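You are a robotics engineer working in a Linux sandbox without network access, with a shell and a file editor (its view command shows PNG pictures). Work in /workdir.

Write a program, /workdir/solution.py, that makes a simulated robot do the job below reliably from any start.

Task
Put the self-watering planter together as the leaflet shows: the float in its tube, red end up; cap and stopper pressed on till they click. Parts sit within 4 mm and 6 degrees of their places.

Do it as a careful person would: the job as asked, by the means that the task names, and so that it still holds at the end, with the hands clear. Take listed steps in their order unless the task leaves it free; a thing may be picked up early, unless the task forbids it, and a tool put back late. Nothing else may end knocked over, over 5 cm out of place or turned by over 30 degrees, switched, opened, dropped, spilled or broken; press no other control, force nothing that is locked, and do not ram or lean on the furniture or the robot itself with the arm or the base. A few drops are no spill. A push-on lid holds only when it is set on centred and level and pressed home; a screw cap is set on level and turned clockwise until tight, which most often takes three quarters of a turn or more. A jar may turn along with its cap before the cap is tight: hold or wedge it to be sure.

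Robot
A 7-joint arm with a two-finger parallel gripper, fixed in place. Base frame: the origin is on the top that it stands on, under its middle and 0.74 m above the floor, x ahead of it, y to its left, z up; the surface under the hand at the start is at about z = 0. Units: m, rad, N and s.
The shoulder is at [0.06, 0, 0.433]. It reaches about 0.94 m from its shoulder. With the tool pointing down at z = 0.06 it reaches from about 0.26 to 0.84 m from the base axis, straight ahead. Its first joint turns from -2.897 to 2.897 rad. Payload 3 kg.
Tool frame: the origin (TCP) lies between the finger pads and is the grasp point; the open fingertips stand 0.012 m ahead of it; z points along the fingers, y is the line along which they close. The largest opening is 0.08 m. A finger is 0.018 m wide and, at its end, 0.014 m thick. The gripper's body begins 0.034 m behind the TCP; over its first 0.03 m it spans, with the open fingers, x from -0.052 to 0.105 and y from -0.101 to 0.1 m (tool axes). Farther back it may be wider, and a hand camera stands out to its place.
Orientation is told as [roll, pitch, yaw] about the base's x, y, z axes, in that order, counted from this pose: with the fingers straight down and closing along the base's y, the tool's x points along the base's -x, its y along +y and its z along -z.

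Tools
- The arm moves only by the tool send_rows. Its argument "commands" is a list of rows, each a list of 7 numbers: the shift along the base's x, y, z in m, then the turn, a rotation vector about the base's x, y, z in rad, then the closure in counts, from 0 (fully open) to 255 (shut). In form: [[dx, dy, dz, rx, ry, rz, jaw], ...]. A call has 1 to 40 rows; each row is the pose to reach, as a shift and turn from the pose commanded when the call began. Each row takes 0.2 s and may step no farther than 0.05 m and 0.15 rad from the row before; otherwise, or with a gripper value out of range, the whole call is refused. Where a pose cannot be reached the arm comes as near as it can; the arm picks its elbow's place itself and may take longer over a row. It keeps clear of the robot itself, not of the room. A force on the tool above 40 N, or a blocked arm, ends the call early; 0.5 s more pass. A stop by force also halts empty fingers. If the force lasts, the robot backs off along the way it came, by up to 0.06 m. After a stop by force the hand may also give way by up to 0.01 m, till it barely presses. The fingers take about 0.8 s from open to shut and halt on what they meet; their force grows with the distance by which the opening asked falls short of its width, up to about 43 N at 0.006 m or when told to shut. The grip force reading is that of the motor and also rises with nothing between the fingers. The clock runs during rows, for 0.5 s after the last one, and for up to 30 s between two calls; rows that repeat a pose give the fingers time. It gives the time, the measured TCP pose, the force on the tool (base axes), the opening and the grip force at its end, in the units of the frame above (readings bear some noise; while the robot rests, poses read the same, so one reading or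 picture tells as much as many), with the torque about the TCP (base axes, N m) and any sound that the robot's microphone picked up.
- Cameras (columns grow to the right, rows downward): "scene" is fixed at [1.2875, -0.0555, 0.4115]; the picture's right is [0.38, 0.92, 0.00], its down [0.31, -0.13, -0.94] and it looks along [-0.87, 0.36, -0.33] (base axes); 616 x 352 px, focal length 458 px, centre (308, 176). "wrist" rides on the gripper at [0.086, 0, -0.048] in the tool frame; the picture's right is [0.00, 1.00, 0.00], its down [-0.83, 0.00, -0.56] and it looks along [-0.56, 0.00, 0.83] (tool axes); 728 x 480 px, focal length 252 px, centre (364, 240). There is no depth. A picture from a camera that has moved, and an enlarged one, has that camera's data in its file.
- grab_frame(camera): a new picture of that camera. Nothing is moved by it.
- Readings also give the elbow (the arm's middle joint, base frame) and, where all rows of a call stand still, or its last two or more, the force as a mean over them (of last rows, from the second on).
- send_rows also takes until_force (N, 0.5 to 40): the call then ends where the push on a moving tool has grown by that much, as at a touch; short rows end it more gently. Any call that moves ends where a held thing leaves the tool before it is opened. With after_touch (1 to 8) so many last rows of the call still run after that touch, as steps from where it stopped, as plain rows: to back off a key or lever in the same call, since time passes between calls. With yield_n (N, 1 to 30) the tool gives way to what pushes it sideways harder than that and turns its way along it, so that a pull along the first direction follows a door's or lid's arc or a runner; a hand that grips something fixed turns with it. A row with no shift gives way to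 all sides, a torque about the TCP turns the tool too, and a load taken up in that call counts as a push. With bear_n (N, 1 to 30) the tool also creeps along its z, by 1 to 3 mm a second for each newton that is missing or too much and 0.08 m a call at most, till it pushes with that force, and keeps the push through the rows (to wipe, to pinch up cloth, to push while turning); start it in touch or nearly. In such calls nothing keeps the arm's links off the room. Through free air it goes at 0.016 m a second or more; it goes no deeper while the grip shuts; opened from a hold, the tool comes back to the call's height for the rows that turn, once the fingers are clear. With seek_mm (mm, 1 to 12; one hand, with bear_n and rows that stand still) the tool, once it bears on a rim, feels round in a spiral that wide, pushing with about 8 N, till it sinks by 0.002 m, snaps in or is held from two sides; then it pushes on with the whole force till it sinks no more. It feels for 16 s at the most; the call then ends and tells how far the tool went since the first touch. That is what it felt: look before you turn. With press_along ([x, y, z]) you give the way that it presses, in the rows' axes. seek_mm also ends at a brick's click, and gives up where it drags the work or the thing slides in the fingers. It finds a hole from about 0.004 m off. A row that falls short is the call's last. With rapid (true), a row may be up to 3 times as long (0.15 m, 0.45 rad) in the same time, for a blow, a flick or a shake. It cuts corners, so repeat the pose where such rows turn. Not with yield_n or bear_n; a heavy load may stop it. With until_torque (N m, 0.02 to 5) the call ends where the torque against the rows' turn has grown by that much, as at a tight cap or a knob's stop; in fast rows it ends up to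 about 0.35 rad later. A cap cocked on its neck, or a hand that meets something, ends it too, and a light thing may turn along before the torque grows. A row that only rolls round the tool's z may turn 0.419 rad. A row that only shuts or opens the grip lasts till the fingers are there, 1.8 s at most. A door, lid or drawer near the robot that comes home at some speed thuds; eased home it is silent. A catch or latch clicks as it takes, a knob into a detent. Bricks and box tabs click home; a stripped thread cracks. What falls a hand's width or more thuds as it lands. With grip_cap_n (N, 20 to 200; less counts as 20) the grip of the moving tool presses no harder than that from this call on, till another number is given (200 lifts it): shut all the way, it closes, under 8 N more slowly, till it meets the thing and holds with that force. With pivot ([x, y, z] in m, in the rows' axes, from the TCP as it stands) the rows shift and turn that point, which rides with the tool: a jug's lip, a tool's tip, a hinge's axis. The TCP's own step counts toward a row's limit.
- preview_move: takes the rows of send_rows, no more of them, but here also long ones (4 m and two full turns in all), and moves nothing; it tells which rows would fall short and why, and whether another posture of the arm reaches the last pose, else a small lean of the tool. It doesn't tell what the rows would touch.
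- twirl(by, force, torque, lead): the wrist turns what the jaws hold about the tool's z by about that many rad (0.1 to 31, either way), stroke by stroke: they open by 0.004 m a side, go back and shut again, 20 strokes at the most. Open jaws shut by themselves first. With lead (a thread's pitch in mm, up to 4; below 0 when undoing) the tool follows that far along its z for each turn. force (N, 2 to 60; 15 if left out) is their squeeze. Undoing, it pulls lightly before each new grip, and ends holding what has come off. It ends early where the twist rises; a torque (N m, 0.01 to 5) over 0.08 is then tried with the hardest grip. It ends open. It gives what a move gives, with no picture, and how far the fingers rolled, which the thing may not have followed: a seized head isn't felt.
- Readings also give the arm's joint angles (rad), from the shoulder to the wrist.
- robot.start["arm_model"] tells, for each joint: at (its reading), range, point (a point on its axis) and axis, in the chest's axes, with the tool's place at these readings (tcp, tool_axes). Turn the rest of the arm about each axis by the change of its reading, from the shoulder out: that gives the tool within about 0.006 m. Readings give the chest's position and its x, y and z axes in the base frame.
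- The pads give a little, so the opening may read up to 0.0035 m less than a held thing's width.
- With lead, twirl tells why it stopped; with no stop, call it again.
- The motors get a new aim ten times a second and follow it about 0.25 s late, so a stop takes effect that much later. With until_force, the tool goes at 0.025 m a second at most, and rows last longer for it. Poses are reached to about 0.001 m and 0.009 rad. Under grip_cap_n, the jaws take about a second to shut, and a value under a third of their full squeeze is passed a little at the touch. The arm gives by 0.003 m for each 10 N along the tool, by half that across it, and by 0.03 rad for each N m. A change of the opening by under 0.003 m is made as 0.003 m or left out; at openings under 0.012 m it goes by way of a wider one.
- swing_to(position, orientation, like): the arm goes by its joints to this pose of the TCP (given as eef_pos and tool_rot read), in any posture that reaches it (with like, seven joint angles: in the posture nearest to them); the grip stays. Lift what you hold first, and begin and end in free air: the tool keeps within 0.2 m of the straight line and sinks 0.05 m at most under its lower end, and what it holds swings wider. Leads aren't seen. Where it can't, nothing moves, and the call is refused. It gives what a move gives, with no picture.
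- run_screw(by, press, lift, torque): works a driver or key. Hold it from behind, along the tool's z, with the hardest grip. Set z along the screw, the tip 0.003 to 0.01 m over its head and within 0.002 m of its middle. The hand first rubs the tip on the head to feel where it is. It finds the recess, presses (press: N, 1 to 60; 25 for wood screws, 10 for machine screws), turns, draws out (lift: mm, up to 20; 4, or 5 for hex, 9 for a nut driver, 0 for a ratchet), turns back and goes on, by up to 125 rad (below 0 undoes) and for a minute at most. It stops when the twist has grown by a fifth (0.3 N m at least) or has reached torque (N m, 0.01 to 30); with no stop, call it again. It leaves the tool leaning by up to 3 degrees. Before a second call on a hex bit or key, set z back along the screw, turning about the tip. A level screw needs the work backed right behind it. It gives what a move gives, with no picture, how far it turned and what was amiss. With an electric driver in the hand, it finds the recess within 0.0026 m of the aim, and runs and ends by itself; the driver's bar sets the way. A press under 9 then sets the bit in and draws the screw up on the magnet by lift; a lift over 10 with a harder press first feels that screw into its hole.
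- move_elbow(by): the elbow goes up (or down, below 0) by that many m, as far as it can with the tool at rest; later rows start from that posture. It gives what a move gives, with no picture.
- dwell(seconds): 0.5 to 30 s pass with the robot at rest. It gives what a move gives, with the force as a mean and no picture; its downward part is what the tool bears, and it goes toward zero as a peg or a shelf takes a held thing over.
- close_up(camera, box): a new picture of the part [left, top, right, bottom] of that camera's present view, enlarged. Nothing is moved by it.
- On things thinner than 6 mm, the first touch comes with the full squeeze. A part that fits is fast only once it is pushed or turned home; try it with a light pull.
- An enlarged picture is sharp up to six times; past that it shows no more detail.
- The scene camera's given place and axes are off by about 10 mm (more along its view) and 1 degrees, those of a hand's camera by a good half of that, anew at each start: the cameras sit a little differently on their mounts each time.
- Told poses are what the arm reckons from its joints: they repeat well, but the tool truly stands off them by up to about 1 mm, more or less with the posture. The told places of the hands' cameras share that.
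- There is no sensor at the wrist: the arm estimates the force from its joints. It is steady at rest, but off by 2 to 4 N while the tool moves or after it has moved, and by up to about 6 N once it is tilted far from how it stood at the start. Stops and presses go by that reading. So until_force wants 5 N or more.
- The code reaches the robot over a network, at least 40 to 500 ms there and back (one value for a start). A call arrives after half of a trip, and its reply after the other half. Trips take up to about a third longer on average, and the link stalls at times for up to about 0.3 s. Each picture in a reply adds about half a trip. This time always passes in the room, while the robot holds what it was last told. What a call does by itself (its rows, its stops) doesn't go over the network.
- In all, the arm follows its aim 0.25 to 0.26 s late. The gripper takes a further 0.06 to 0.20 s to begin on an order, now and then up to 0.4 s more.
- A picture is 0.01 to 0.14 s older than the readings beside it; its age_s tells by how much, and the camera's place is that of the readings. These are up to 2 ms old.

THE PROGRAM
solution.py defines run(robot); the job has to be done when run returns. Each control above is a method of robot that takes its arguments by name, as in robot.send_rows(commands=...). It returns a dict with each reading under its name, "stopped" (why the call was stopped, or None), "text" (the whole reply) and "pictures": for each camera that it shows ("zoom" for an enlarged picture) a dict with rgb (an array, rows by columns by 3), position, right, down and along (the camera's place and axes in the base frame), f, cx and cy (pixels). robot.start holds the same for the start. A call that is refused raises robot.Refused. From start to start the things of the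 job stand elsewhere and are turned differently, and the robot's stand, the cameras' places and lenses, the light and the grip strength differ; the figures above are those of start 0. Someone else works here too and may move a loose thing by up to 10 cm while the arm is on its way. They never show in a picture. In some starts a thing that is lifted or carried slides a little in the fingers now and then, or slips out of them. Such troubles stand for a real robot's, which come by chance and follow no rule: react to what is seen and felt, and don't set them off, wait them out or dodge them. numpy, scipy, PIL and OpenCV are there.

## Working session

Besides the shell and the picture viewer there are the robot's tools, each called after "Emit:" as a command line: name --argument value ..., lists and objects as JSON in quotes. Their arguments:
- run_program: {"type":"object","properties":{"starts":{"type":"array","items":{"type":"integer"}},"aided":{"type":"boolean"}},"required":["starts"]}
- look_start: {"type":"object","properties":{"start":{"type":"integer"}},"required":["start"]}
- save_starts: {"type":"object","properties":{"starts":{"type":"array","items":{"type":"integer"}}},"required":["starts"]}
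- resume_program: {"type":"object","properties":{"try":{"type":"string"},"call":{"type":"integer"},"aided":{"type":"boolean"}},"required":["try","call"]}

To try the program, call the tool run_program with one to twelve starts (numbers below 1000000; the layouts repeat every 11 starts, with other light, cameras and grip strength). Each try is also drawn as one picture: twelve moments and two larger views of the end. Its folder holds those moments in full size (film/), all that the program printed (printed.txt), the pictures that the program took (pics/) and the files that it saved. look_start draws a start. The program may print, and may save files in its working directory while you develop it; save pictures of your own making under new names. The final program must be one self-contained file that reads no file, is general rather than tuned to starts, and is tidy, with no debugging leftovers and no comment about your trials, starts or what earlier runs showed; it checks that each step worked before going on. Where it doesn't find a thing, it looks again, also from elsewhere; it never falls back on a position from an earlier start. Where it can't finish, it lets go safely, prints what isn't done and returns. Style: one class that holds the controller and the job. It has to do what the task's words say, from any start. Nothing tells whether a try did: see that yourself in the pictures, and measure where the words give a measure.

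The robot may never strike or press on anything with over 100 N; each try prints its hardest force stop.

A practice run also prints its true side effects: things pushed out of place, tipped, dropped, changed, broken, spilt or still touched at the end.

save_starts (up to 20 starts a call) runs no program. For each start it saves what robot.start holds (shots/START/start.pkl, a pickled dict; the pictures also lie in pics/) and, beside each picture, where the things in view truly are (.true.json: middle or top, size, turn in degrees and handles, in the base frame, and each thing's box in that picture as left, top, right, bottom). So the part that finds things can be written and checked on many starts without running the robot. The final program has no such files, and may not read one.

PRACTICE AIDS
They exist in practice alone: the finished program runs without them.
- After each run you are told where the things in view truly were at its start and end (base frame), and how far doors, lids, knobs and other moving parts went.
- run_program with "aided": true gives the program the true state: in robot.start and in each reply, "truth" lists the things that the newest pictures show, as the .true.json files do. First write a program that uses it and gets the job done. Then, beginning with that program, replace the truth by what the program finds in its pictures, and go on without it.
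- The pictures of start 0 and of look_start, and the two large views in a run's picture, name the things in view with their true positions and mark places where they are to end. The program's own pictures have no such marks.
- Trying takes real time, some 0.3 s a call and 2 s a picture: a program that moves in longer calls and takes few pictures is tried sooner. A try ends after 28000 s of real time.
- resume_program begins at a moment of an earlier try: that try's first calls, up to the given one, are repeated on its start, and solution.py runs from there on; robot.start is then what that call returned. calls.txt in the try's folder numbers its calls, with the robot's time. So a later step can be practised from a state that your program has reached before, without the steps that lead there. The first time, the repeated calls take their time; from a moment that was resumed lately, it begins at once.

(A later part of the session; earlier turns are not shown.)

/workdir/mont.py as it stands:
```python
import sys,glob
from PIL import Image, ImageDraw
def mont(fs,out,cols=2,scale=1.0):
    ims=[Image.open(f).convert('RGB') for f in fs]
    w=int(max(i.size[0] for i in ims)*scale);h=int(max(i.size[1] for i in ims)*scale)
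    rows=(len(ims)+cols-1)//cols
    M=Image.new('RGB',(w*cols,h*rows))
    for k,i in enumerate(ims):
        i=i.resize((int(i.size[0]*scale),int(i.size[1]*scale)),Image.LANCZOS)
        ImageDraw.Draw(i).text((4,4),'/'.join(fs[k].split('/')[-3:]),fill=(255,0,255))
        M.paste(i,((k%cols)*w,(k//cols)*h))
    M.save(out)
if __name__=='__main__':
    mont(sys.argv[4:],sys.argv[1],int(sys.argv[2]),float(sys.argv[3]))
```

```bash
cd /workdir; ls runs/005*/pics/*.png | tr '\n' ' '; python3 mont.py v/a.png 3 1.0 $(ls runs/005*/pics/*zoom.png | head -9);  python3 mont.py v/b.png 3 0.9 $(ls runs/005*/pics/*zoom.png | tail -n +10 | head -12)
```

```text
runs/005_start10/pics/000_scene.png runs/005_start10/pics/000_wrist.png runs/005_start10/pics/001_zoom.png runs/005_start10/pics/002_zoom.png runs/005_start10/pics/003_zoom.png runs/005_start10/pics/004_zoom.png runs/005_start10/pics/005_zoom.png runs/005_start10/pics/006_zoom.png runs/005_start10/pics/008_zoom.png runs/005_start10/pics/011_zoom.png runs/005_start10/pics/013_zoom.png runs/005_start10/pics/017_wrist.png runs/005_start10/pics/018_zoom.png runs/005_start10/pics/019_zoom.png runs/005_start10/pics/021_wrist.png runs/005_start10/pics/022_zoom.png runs/005_start10/pics/023_zoom.png runs/005_start10/pics/024_zoom.png runs/005_start10/pics/028_wrist.png runs/005_start10/pics/029_zoom.png runs/005_start10/pics/030_zoom.png runs/005_start10/pics/033_wrist.png runs/005_start10/pics/034_zoom.png runs/005_start10/pics/035_zoom.png runs/005_start10/pics/037_wrist.png runs/005_start10/pics/038_zoom.png runs/005_start10/pics/041_wrist.png runs/005_start10/pics/042_zoom.png runs/005_start10/pics/044_wrist.png runs/005_start10/pics/047_wrist.png runs/005_start10/pics/049_wrist.png runs/005_start10/pics/050_zoom.png runs/005_start10/pics/053_wrist.png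 runs/005_start10/pics/054_zoom.png runs/005_start10/pics/056_wrist.png runs/005_start10/pics/057_zoom.png runs/005_start10/pics/060_wrist.png runs/005_start10/pics/061_zoom.png 
```

View /workdir/v/a.png

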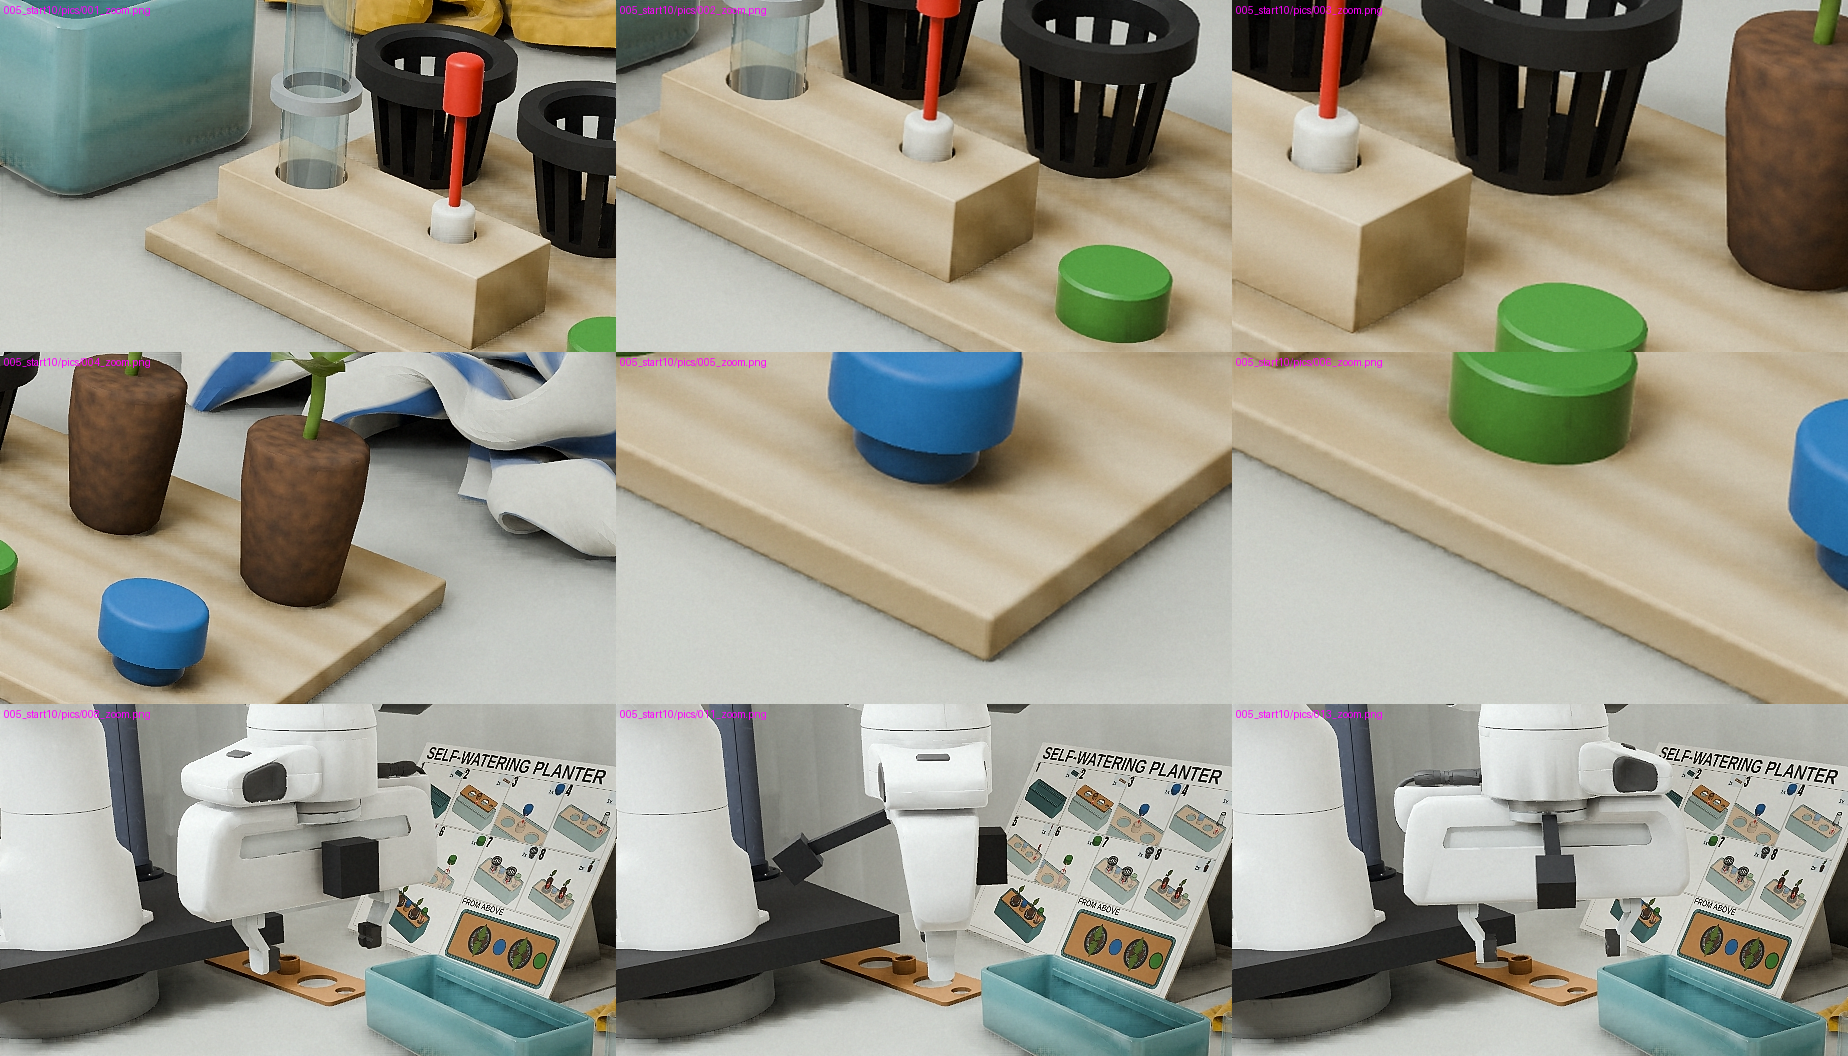

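View /workdir/v/b.png

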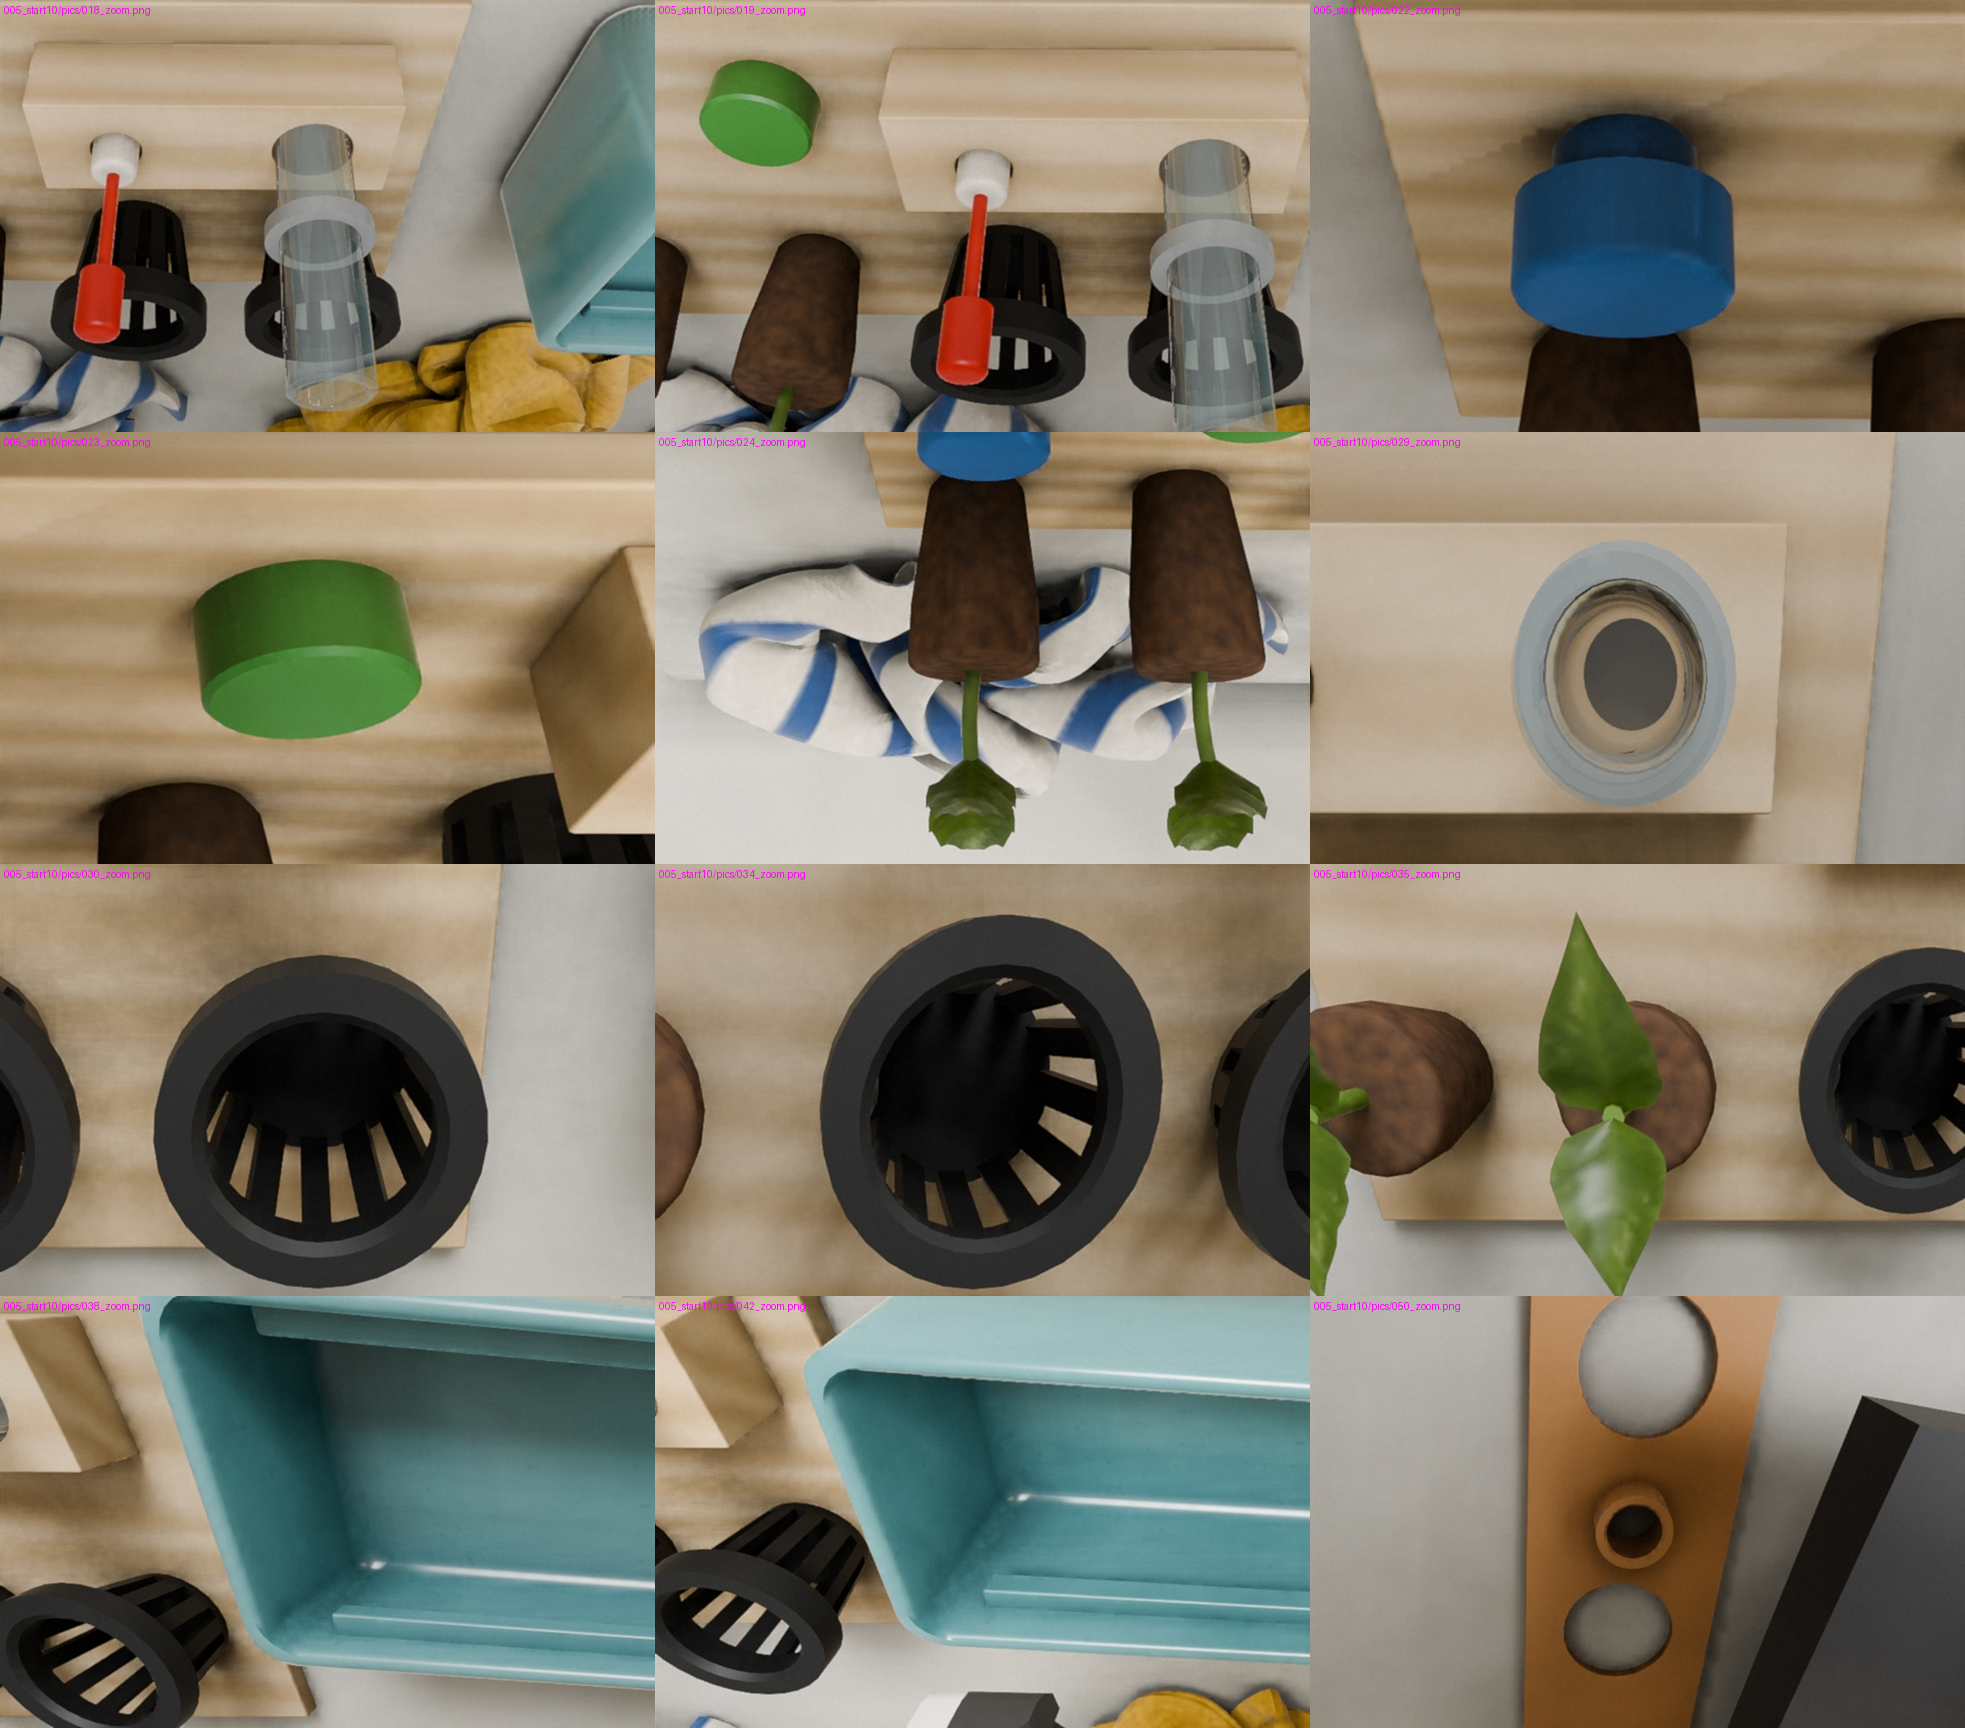

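```bash
cd /workdir; cat > dev/m1.py <<'E'
import pickle,numpy as np,cv2
from scipy.spatial.transform import Rotation as Rot
L=pickle.load(open('runs/005_start10/log.pkl','rb'))
D={e['tag']:list(e['pics'].values())[0] for e in L}
print(D.keys())
def rect(p,c,yaw,z,w,h,s=4000):
    xs=(np.arange(int(w*s))+.5)/s-w/2; ys=h/2-(np.arange(int(h*s))+.5)/s
    X,Y=np.meshgrid(xs,ys); ca,sa=np.cos(yaw),np.sin(yaw)
    P=np.stack([c[0]+ca*X-sa*Y,c[1]+sa*X+ca*Y,np.full_like(X,z)],-1)-p['position']
    zz=P@p['along']
    im=cv2.remap(p['rgb'],(p['cx']-.5+p['f']*(P@p['right'])/zz).astype('f4'),(p['cy']-.5+p['f']*(P@p['down'])/zz).astype('f4'),cv2.INTER_CUBIC)
    for k in range(-20,21):
        x=int((k*0.01+w/2)*s); cv2.line(im,(x,0),(x,12 if k%5 else 24),(255,0,255),1)
        y=int((h/2-k*0.01)*s); cv2.line(im,(0,y),(12 if k%5 else 24,y),(255,0,255),1)
    return im
ims=[rect(D[t],[0.08,0.261],np.radians(7),0.004,0.3,0.12) for t in ['dz1','dz2']]+[rect(D['t0'],[0.427,0.263],np.radians(-5),0.07,0.3,0.12)]
cv2.imwrite('v/a.png',np.vstack(ims)[:,:,::-1])
for t in ['t0','tz0','dz1','d1']:
    print(t,{k:v for k,v in D[t].items() if k!='rgb'})
E
python3 dev/m1.py
```

```text
dict_keys(['s_gauge tube', 's_gauge float', 's_net basket', 's_seedling plug', 's_filler stopper', 's_gauge cap', 'hand0', 'hand1', 'hand2', 'side1', 'w_tube', 'w_float', 'side2', 'w_stop', 'w_cap', 'w_plug', 'top1', 'w_tubetop', 'w_bask', 'top2', 'w_bask2', 'w_plug2', 't0', 'tz0', 't1', 'tz1', 't2', 't3', 'd0', 'dz0', 'd1', 'dz1', 'd2', 'dz2', 'd3', 'dz3'])
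t0 {'position': array([0.4261, 0.207 , 0.2477]), 'right': array([-1.    ,  0.0042, -0.0015]), 'down': array([0.0027, 0.8255, 0.5644]), 'along': array([ 0.0036,  0.5644, -0.8255]), 'f': 251.9, 'cx': 364.0, 'cy': 240.0, 'age_s': 0.046}
tz0 {'position': array([0.4262, 0.207 , 0.2477]), 'right': array([-1.    ,  0.0043, -0.0013]), 'down': array([0.0028, 0.8256, 0.5643]), 'along': array([ 0.0035,  0.5643, -0.8256]), 'f': 760.5, 'cx': 804.8, 'cy': 489.1, 'age_s': 0.039}
dz1 {'position': array([0.1151, 0.2327, 0.1781]), 'right': array([-0.9092, -0.4163, -0.0031]), 'down': array([-0.3458,  0.751 ,  0.5625]), 'along': array([-0.2318,  0.5125, -0.8268]), 'f': 451.2, 'cx': 306.7, 'cy': 410.1, 'age_s': 0.014}
d1 {'position': array([0.1151, 0.2327, 0.1781]), 'right': array([-0.9093, -0.416 , -0.0031]), 'down': array([-0.3456,  0.7512,  0.5625]), 'along': array([-0.2317,  0.5125, -0.8268]), 'f': 251.9, 'cx': 364.0, 'cy': 240.0, 'age_s': 0.032}
```

View /workdir/v/a.png

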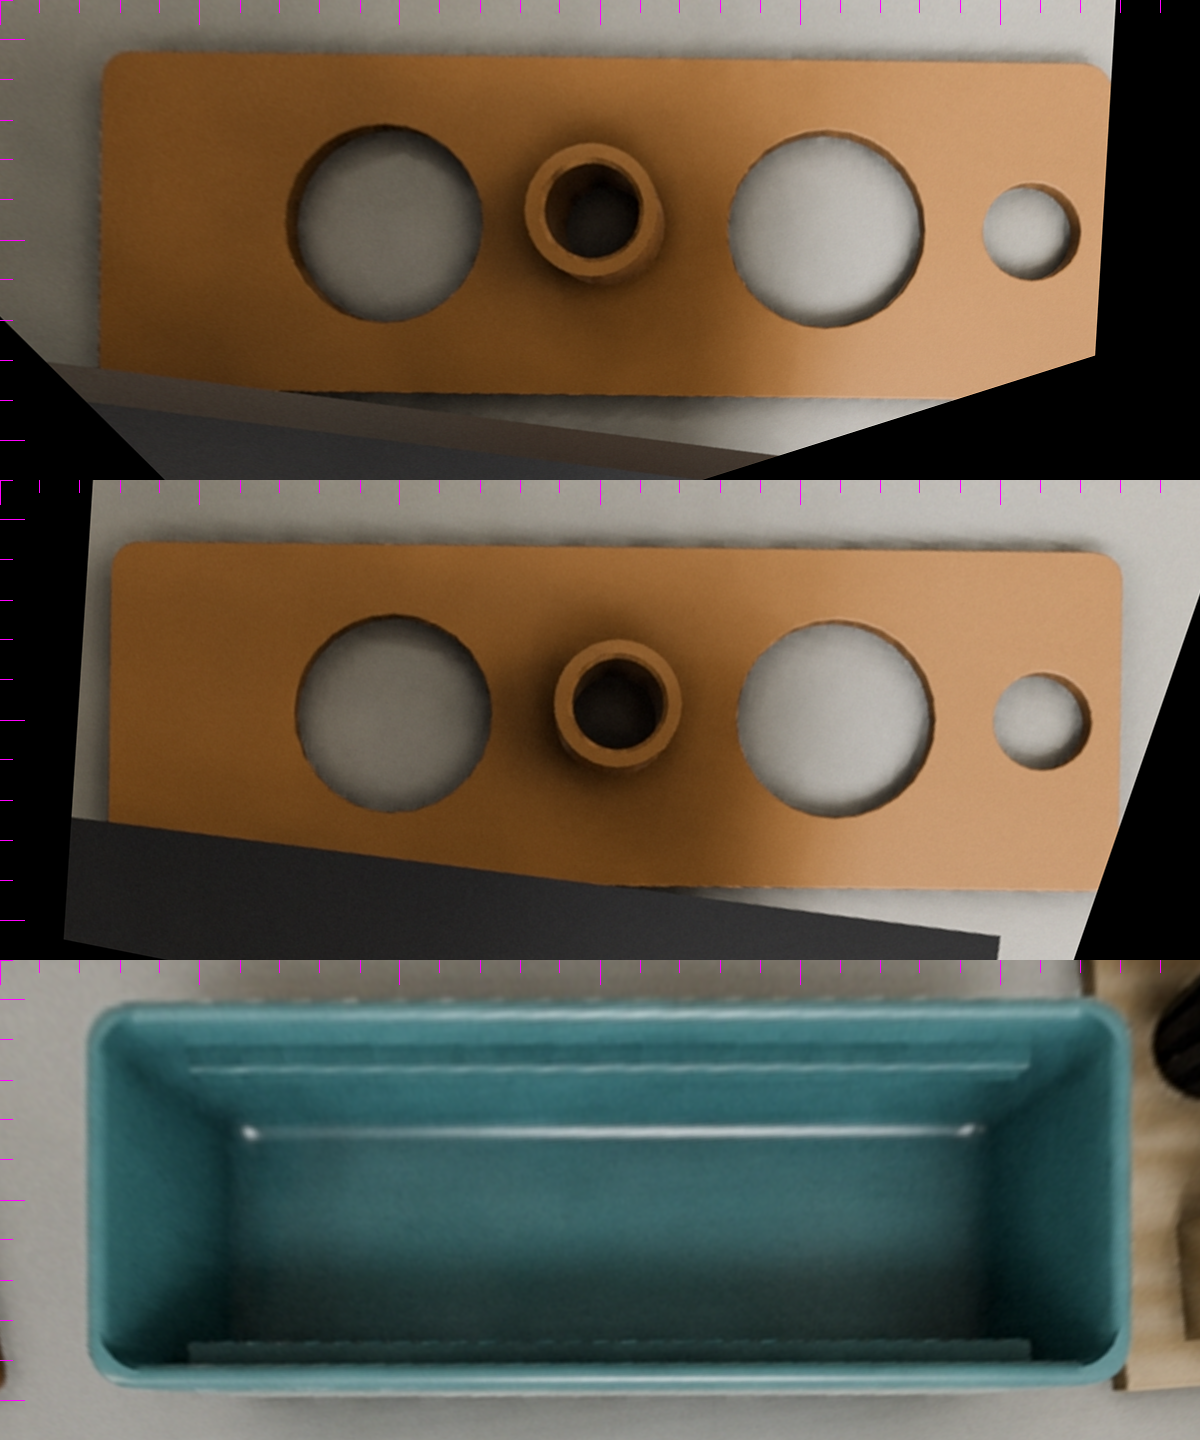

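```bash
cd /workdir; cat > dev/mv.py <<'E'
# measuring tool (development only)
import pickle,numpy as np,cv2
from scipy.spatial.transform import Rotation as Rot
from scipy.optimize import least_squares
def ring(r,z,c=(0,0),n=48):
    a=np.arange(n)*2*np.pi/n
    return np.stack([c[0]+r*np.cos(a),c[1]+r*np.sin(a),np.full(n,z)],1)
def rrect(l,w,r,z,n=7):
    out=[]
    for k,(sx,sy) in enumerate([(1,1),(-1,1),(-1,-1),(1,-1)]):
        a=k*np.pi/2+np.linspace(0,np.pi/2,n)
        out.append(np.stack([sx*(l/2-r)+r*np.cos(a),sy*(w/2-r)+r*np.sin(a),np.full(n,z)],1))
    return np.vstack(out)
class V:
    def __init__(s,p):
        s.rgb=p['rgb'].astype('f4'); s.pos=np.array(p['position']); s.A=Rot.from_matrix(np.stack([p['right'],p['down'],p['along']],1)).as_matrix()
        s.f=p['f']; s.c=np.array([p['cx'],p['cy']])-.5
    def cam(s,m):
        return s.pos+s.A@m[:3], s.A@Rot.from_rotvec(m[3:6]).as_matrix()
    def proj(s,P,m):
        o,A=s.cam(m); q=(P-o)@A; x=q[:,:2]/q[:,2:]
        if len(m)>6: x=x*(1+m[6]+m[7]*(x**2).sum(1,keepdims=True))
        return s.c+s.f*x
def outline(v,m,verts,solids,holes,step=6):
    uv=v.proj(verts,m); H,W=v.rgb.shape[:2]
    mask=np.zeros((H,W),'u1'); loops=[]
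    for k,idx in enumerate(solids):
        h=idx[cv2.convexHull(uv[idx].astype('f4'),returnPoints=False)[:,0]]
        t=np.zeros_like(mask); cv2.fillConvexPoly(t,np.round(uv[h]*16).astype('i4'),1,shift=4); loops.append((h,1,k))
        for (owner,a,b) in holes:
            if owner!=k: continue
            ma=np.zeros_like(mask);mb=ma.copy()
            cv2.fillPoly(ma,[np.round(uv[a]*16).astype('i4')],1,shift=4);cv2.fillPoly(mb,[np.round(uv[b]*16).astype('i4')],1,shift=4)
            t[(ma&mb)>0]=0; loops+= [(a,-1,k),(b,-1,k)]
        mask|=t
    I,J,T,N,K=[],[],[],[],[]
    for h,sg,k in loops:
        p=uv[h]; q=np.roll(p,-1,0); d=q-p; ln=np.linalg.norm(d,axis=1)+1e-9
        area=(p[:,0]*q[:,1]-p[:,1]*q[:,0]).sum()
        cum=np.r_[0,np.cumsum(ln)]; s=np.arange(step/2,min(cum[-1],20000),step); e=np.searchsorted(cum,s)-1
        I.append(h[e]);J.append(np.roll(h,-1)[e]);T.append((s-cum[e])/ln[e]);N.append(sg*np.sign(area)*np.stack([d[e,1],-d[e,0]],1)/ln[e,None]);K.append(np.full(len(e),k))
    I,J,T,N,K=[np.concatenate(x) for x in (I,J,T,N,K)]
    p=v.proj(verts[I]*(1-T[:,None])+verts[J]*T[:,None],m)
    ok=(p[:,0]>8)&(p[:,0]<W-8)&(p[:,1]>8)&(p[:,1]<H-8)
    I,J,T,N,K,p=[x[ok] for x in (I,J,T,N,K,p)]
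    o=np.round(p+1.7*N).astype(int); i=np.round(p-1.7*N).astype(int)
    ok=(mask[o[:,1],o[:,0]]==0)&(mask[i[:,1],i[:,0]]==1)
    return [x[ok] for x in (I,J,T,N,K,p)]
def search(v,p,N,reach,like):
    s=np.arange(-reach-4,reach+4.01,0.5)
    xy=(p[:,None]+s[None,:,None]*N[:,None]).astype('f4')
    prof=0
    for t in (-1.5,0,1.5):
        o=(t*np.stack([-N[:,1],N[:,0]],1))[:,None].astype('f4')
        prof=prof+cv2.remap(v.rgb,xy+o,None,cv2.INTER_LINEAR,borderMode=cv2.BORDER_REPLICATE)/3
    lk=like(prof)
    step=(lk[:,:-16]+lk[:,3:-13])/2-(lk[:,16:]+lk[:,13:-3])/2
    g=np.linalg.norm(prof[:,10:-6]-prof[:,6:-10],axis=2)
    sc=np.clip(step,0,1)*g
    b=np.clip(sc.argmax(1),1,sc.shape[1]-2); r=np.arange(len(b))
    y0,y1,y2=g[r,b-1],g[r,b],g[r,b+1]
    off=s[8:-8][b]+0.5*np.clip(0.5*(y0-y2)/np.minimum(y0-2*y1+y2,-1e-6),-1,1)
    return off,(step[r,b]>0.4)&(g[r,b]>6)
def ramp(x,a,b): return np.clip((x-a)/(b-a),0,1)
def lg(c): return np.log(c+6)
LIKE=dict(
 deck=lambda c: ramp(lg(c)[...,0]-lg(c)[...,2],.25,.45),
 trough=lambda c: ramp(lg(c)[...,1]-lg(c)[...,0],.02,.18),
 blue=lambda c: ramp(lg(c)[...,2]-lg(c)[...,0],.2,.6),
 green=lambda c: ramp(lg(c)[...,1]-lg(c)[...,0],.1,.4),
 red=lambda c: ramp(lg(c)[...,0]-lg(c)[...,1],.5,.9),
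 black=lambda c: ramp(c.max(-1),90,60),
 soil=lambda c: ramp(c.mean(-1),110,80)*ramp(lg(c)[...,0]-lg(c)[...,1],.1,.3),
 any=lambda c: np.linspace(30,0,c.shape[1])[None]*np.ones(c.shape[:2]),
)
def build(solids,holes=()):
    verts=[];n=0;S=[];Hs=[]
    for s in solids: verts.append(s);S.append(np.arange(n,n+len(s)));n+=len(s)
    for k,a,b in holes:
        verts+=[a,b];Hs.append((k,np.arange(n,n+len(a)),np.arange(n+len(a),n+len(a)+len(b))));n+=len(a)+len(b)
    return np.vstack(verts),S,Hs
def place(P,x,y,z,yaw): return P@Rot.from_rotvec([0,0,yaw]).as_matrix().T+[x,y,z]
def fit(par,free,items,reaches=(12,6,3,2,2),out=None):
    # items: (view, model(par)->(verts,solids,holes), like names)
    par=dict(par)
    M=lambda p:np.array([p[k] for k in('mx','my','mz','rx','ry','rz','df','k1')])
    for reach in reaches:
        obs=[]
        for v,model,like in items:
            verts,S,Hs=model(par); I,J,T,N,K,p=outline(v,M(par),verts,S,Hs)
            z=max(1,v.f/252)
            off=np.zeros(len(p));ok=np.zeros(len(p),bool)
            for k in set(K):
                nm=like if isinstance(like,str) else like[k]
                if nm is None: continue
                off[K==k],ok[K==k]=search(v,p[K==k],N[K==k],reach*z,LIKE[nm])
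            obs.append((I[ok],J[ok],T[ok,None],N[ok],(p+off[:,None]*N)[ok],z))
        def res(x):
            q=dict(par); q.update(zip(free,x)); r=[]; cache={}
            for (v,model,_),(I,J,T,N,t,z) in zip(items,obs):
                if model not in cache: cache[model]=model(q)[0]
                verts=cache[model]
                r.append(((v.proj(verts[I]*(1-T)+verts[J]*T,M(q))-t)*N).sum(1)/z**.5)
            return np.concatenate(r)
        sol=least_squares(res,[par[k] for k in free],loss='cauchy',f_scale=max(.4,reach/6),x_scale=1e-3)
        par.update(zip(free,sol.x))
    r=res(sol.x); sd=np.sqrt(np.diag(np.linalg.pinv(sol.jac.T@sol.jac)))*np.median(abs(r))*1.5
    print('n',len(r),'med',np.median(abs(r)).round(3),' '.join('%s=%.2f(%.2f)'%(k,par[k]*1e3,s*1e3) for k,s in zip(free,sd)))
    if out:
        ims=[]
        for (v,model,_),o in zip(items,obs):
            im=v.rgb.astype('u1').copy(); p=outline(v,M(par),*model(par),step=4)[-1]
            for u in p: cv2.circle(im,tuple(np.round(u*16).astype(int).tolist()),8,(255,0,255),-1,cv2.LINE_AA,4)
            ims.append(im)
        while len(ims)%3 and len(ims)>3: ims.append(ims[0]*0)
        cv2.imwrite(out,np.vstack([np.hstack(ims[i:i+3]) for i in range(0,len(ims),3)])[:,:,::-1])
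    return par
E
cat > dev/m2.py <<'E'
import sys; sys.path.insert(0,'dev')
from mv import *
L=pickle.load(open('runs/005_start10/log.pkl','rb'))
D={e['tag']:V(list(e['pics'].values())[0]) for e in L}
par=dict(mx=0,my=0,mz=0,rx=0,ry=0,rz=0,df=0,k1=0, dx=.08,dy=.261,dyaw=np.radians(7),dz=0,dl=.256,dw=.086,dr=.006,dt=.004,h1=.056,h2=-.056,h3=.108,r1=.025,r3=.0122,
  tx=.427,ty=.263,tyaw=np.radians(-5),tl=.27,tw=.1,tr=.012,th=.07,tf=.002,tz=0)
def deck(p):
    s=[np.vstack([rrect(p['dl'],p['dw'],p['dr'],z) for z in(0,p['dt'])]),np.vstack([ring(.0155,.004),ring(.0155,.024)])]
    h=[(0,ring(r,0,(x,0)),ring(r,p['dt'],(x,0))) for x,r in((p['h1'],p['r1']),(p['h2'],p['r1']),(p['h3'],p['r3']))]
    v,S,H=build(s,h); return place(v,p['dx'],p['dy'],p['dz'],p['dyaw']),S,H
def trough(p):
    f=p['tf']
    s=[np.vstack([rrect(p['tl']-2*f*(1-np.cos(a)),p['tw']-2*f*(1-np.cos(a)),p['tr']-f*(1-np.cos(a)),p['th']-f+f*np.sin(a)) for a in np.linspace(0,np.pi/2,5)]+[rrect(p['tl'],p['tw'],p['tr'],0.004)])]
    v,S,H=build(s); return place(v,p['tx'],p['ty'],p['tz'],p['tyaw']),S,H
M=['mx','my','mz','rx','ry','rz']
di=[(D[t],deck,'deck') for t in ['d0','d1','d2','d3','dz0','dz1','dz2','dz3']]
ti=[(D[t],trough,'trough') for t in ['t0','t2','t3','tz0']]
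par=fit(par,M+['dx','dy','dyaw'],di,(14,8,4,2))
par=fit(par,M+['dx','dy','dyaw','dr','dt','h1','h2','h3','r1','r3','dl','dw','dz'],di,(3,2,2))
par=fit(par,M+['dx','dy','dyaw','dr','dt','h1','h2','h3','r1','r3','dl','dw','df','k1'],di,(2,2))
par.update(df=0,k1=0,dz=0)
par=fit(par,M+['dx','dy','dyaw','dr','dt','h1','h2','h3','r1','r3','dl','dw','tx','ty','tyaw','tl','tw','tr','th'],di+ti,(6,3,2,2),out='v/a.png')
pickle.dump(par,open('v/par.pkl','wb'))
E
time python3 dev/m2.py
```

```text
n 2721 med 0.317 mx=2.74(0.11) my=-1.64(0.08) mz=-4.99(0.04) rx=2.19(0.30) ry=3.67(0.31) rz=-6.93(0.58) dx=79.81(0.02) dy=259.59(0.02) dyaw=117.35(0.54)
n 2654 med 0.184 mx=2.59(0.06) my=-2.03(0.15) mz=-4.38(0.09) rx=1.47(0.29) ry=4.04(0.18) rz=-6.17(0.40) dx=79.82(0.02) dy=259.57(0.02) dyaw=116.69(0.36) dr=6.95(0.17) dt=4.94(0.06) h1=55.98(0.04) h2=-55.97(0.04) h3=107.85(0.07) r1=24.98(0.02) r3=12.32(0.02) dl=255.28(0.14) dw=85.24(0.05) dz=-0.60(0.24)
n 2653 med 0.173 mx=2.60(0.05) my=-2.06(0.06) mz=-4.66(0.12) rx=1.52(0.18) ry=4.01(0.17) rz=-6.29(0.26) dx=79.84(0.02) dy=259.59(0.01) dyaw=116.79(0.23) dr=6.93(0.15) dt=4.94(0.06) h1=55.91(0.03) h2=-55.92(0.03) h3=107.73(0.04) r1=24.96(0.01) r3=12.31(0.02) dl=254.93(0.09) dw=85.16(0.03) df=2.57(0.45) k1=0.37(0.61)
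n 3212 med 0.209 mx=2.52(0.06) my=-1.74(0.07) mz=-4.53(0.06) rx=1.81(0.20) ry=4.06(0.20) rz=-5.39(0.31) dx=79.83(0.03) dy=259.62(0.01) dyaw=115.98(0.28) dr=6.97(0.19) dt=4.90(0.07) h1=55.90(0.04) h2=-55.88(0.04) h3=107.68(0.05) r1=24.94(0.01) r3=12.29(0.02) dl=254.95(0.09) dw=85.13(0.03) tx=426.56(0.04) ty=261.26(0.05) tyaw=-76.81(0.45) tl=261.94(0.36) tw=94.99(0.14) tr=11.20(0.17) th=73.50(0.24)
real	0m3.964s
user	0m6.455s
sys	0m0.331s
```

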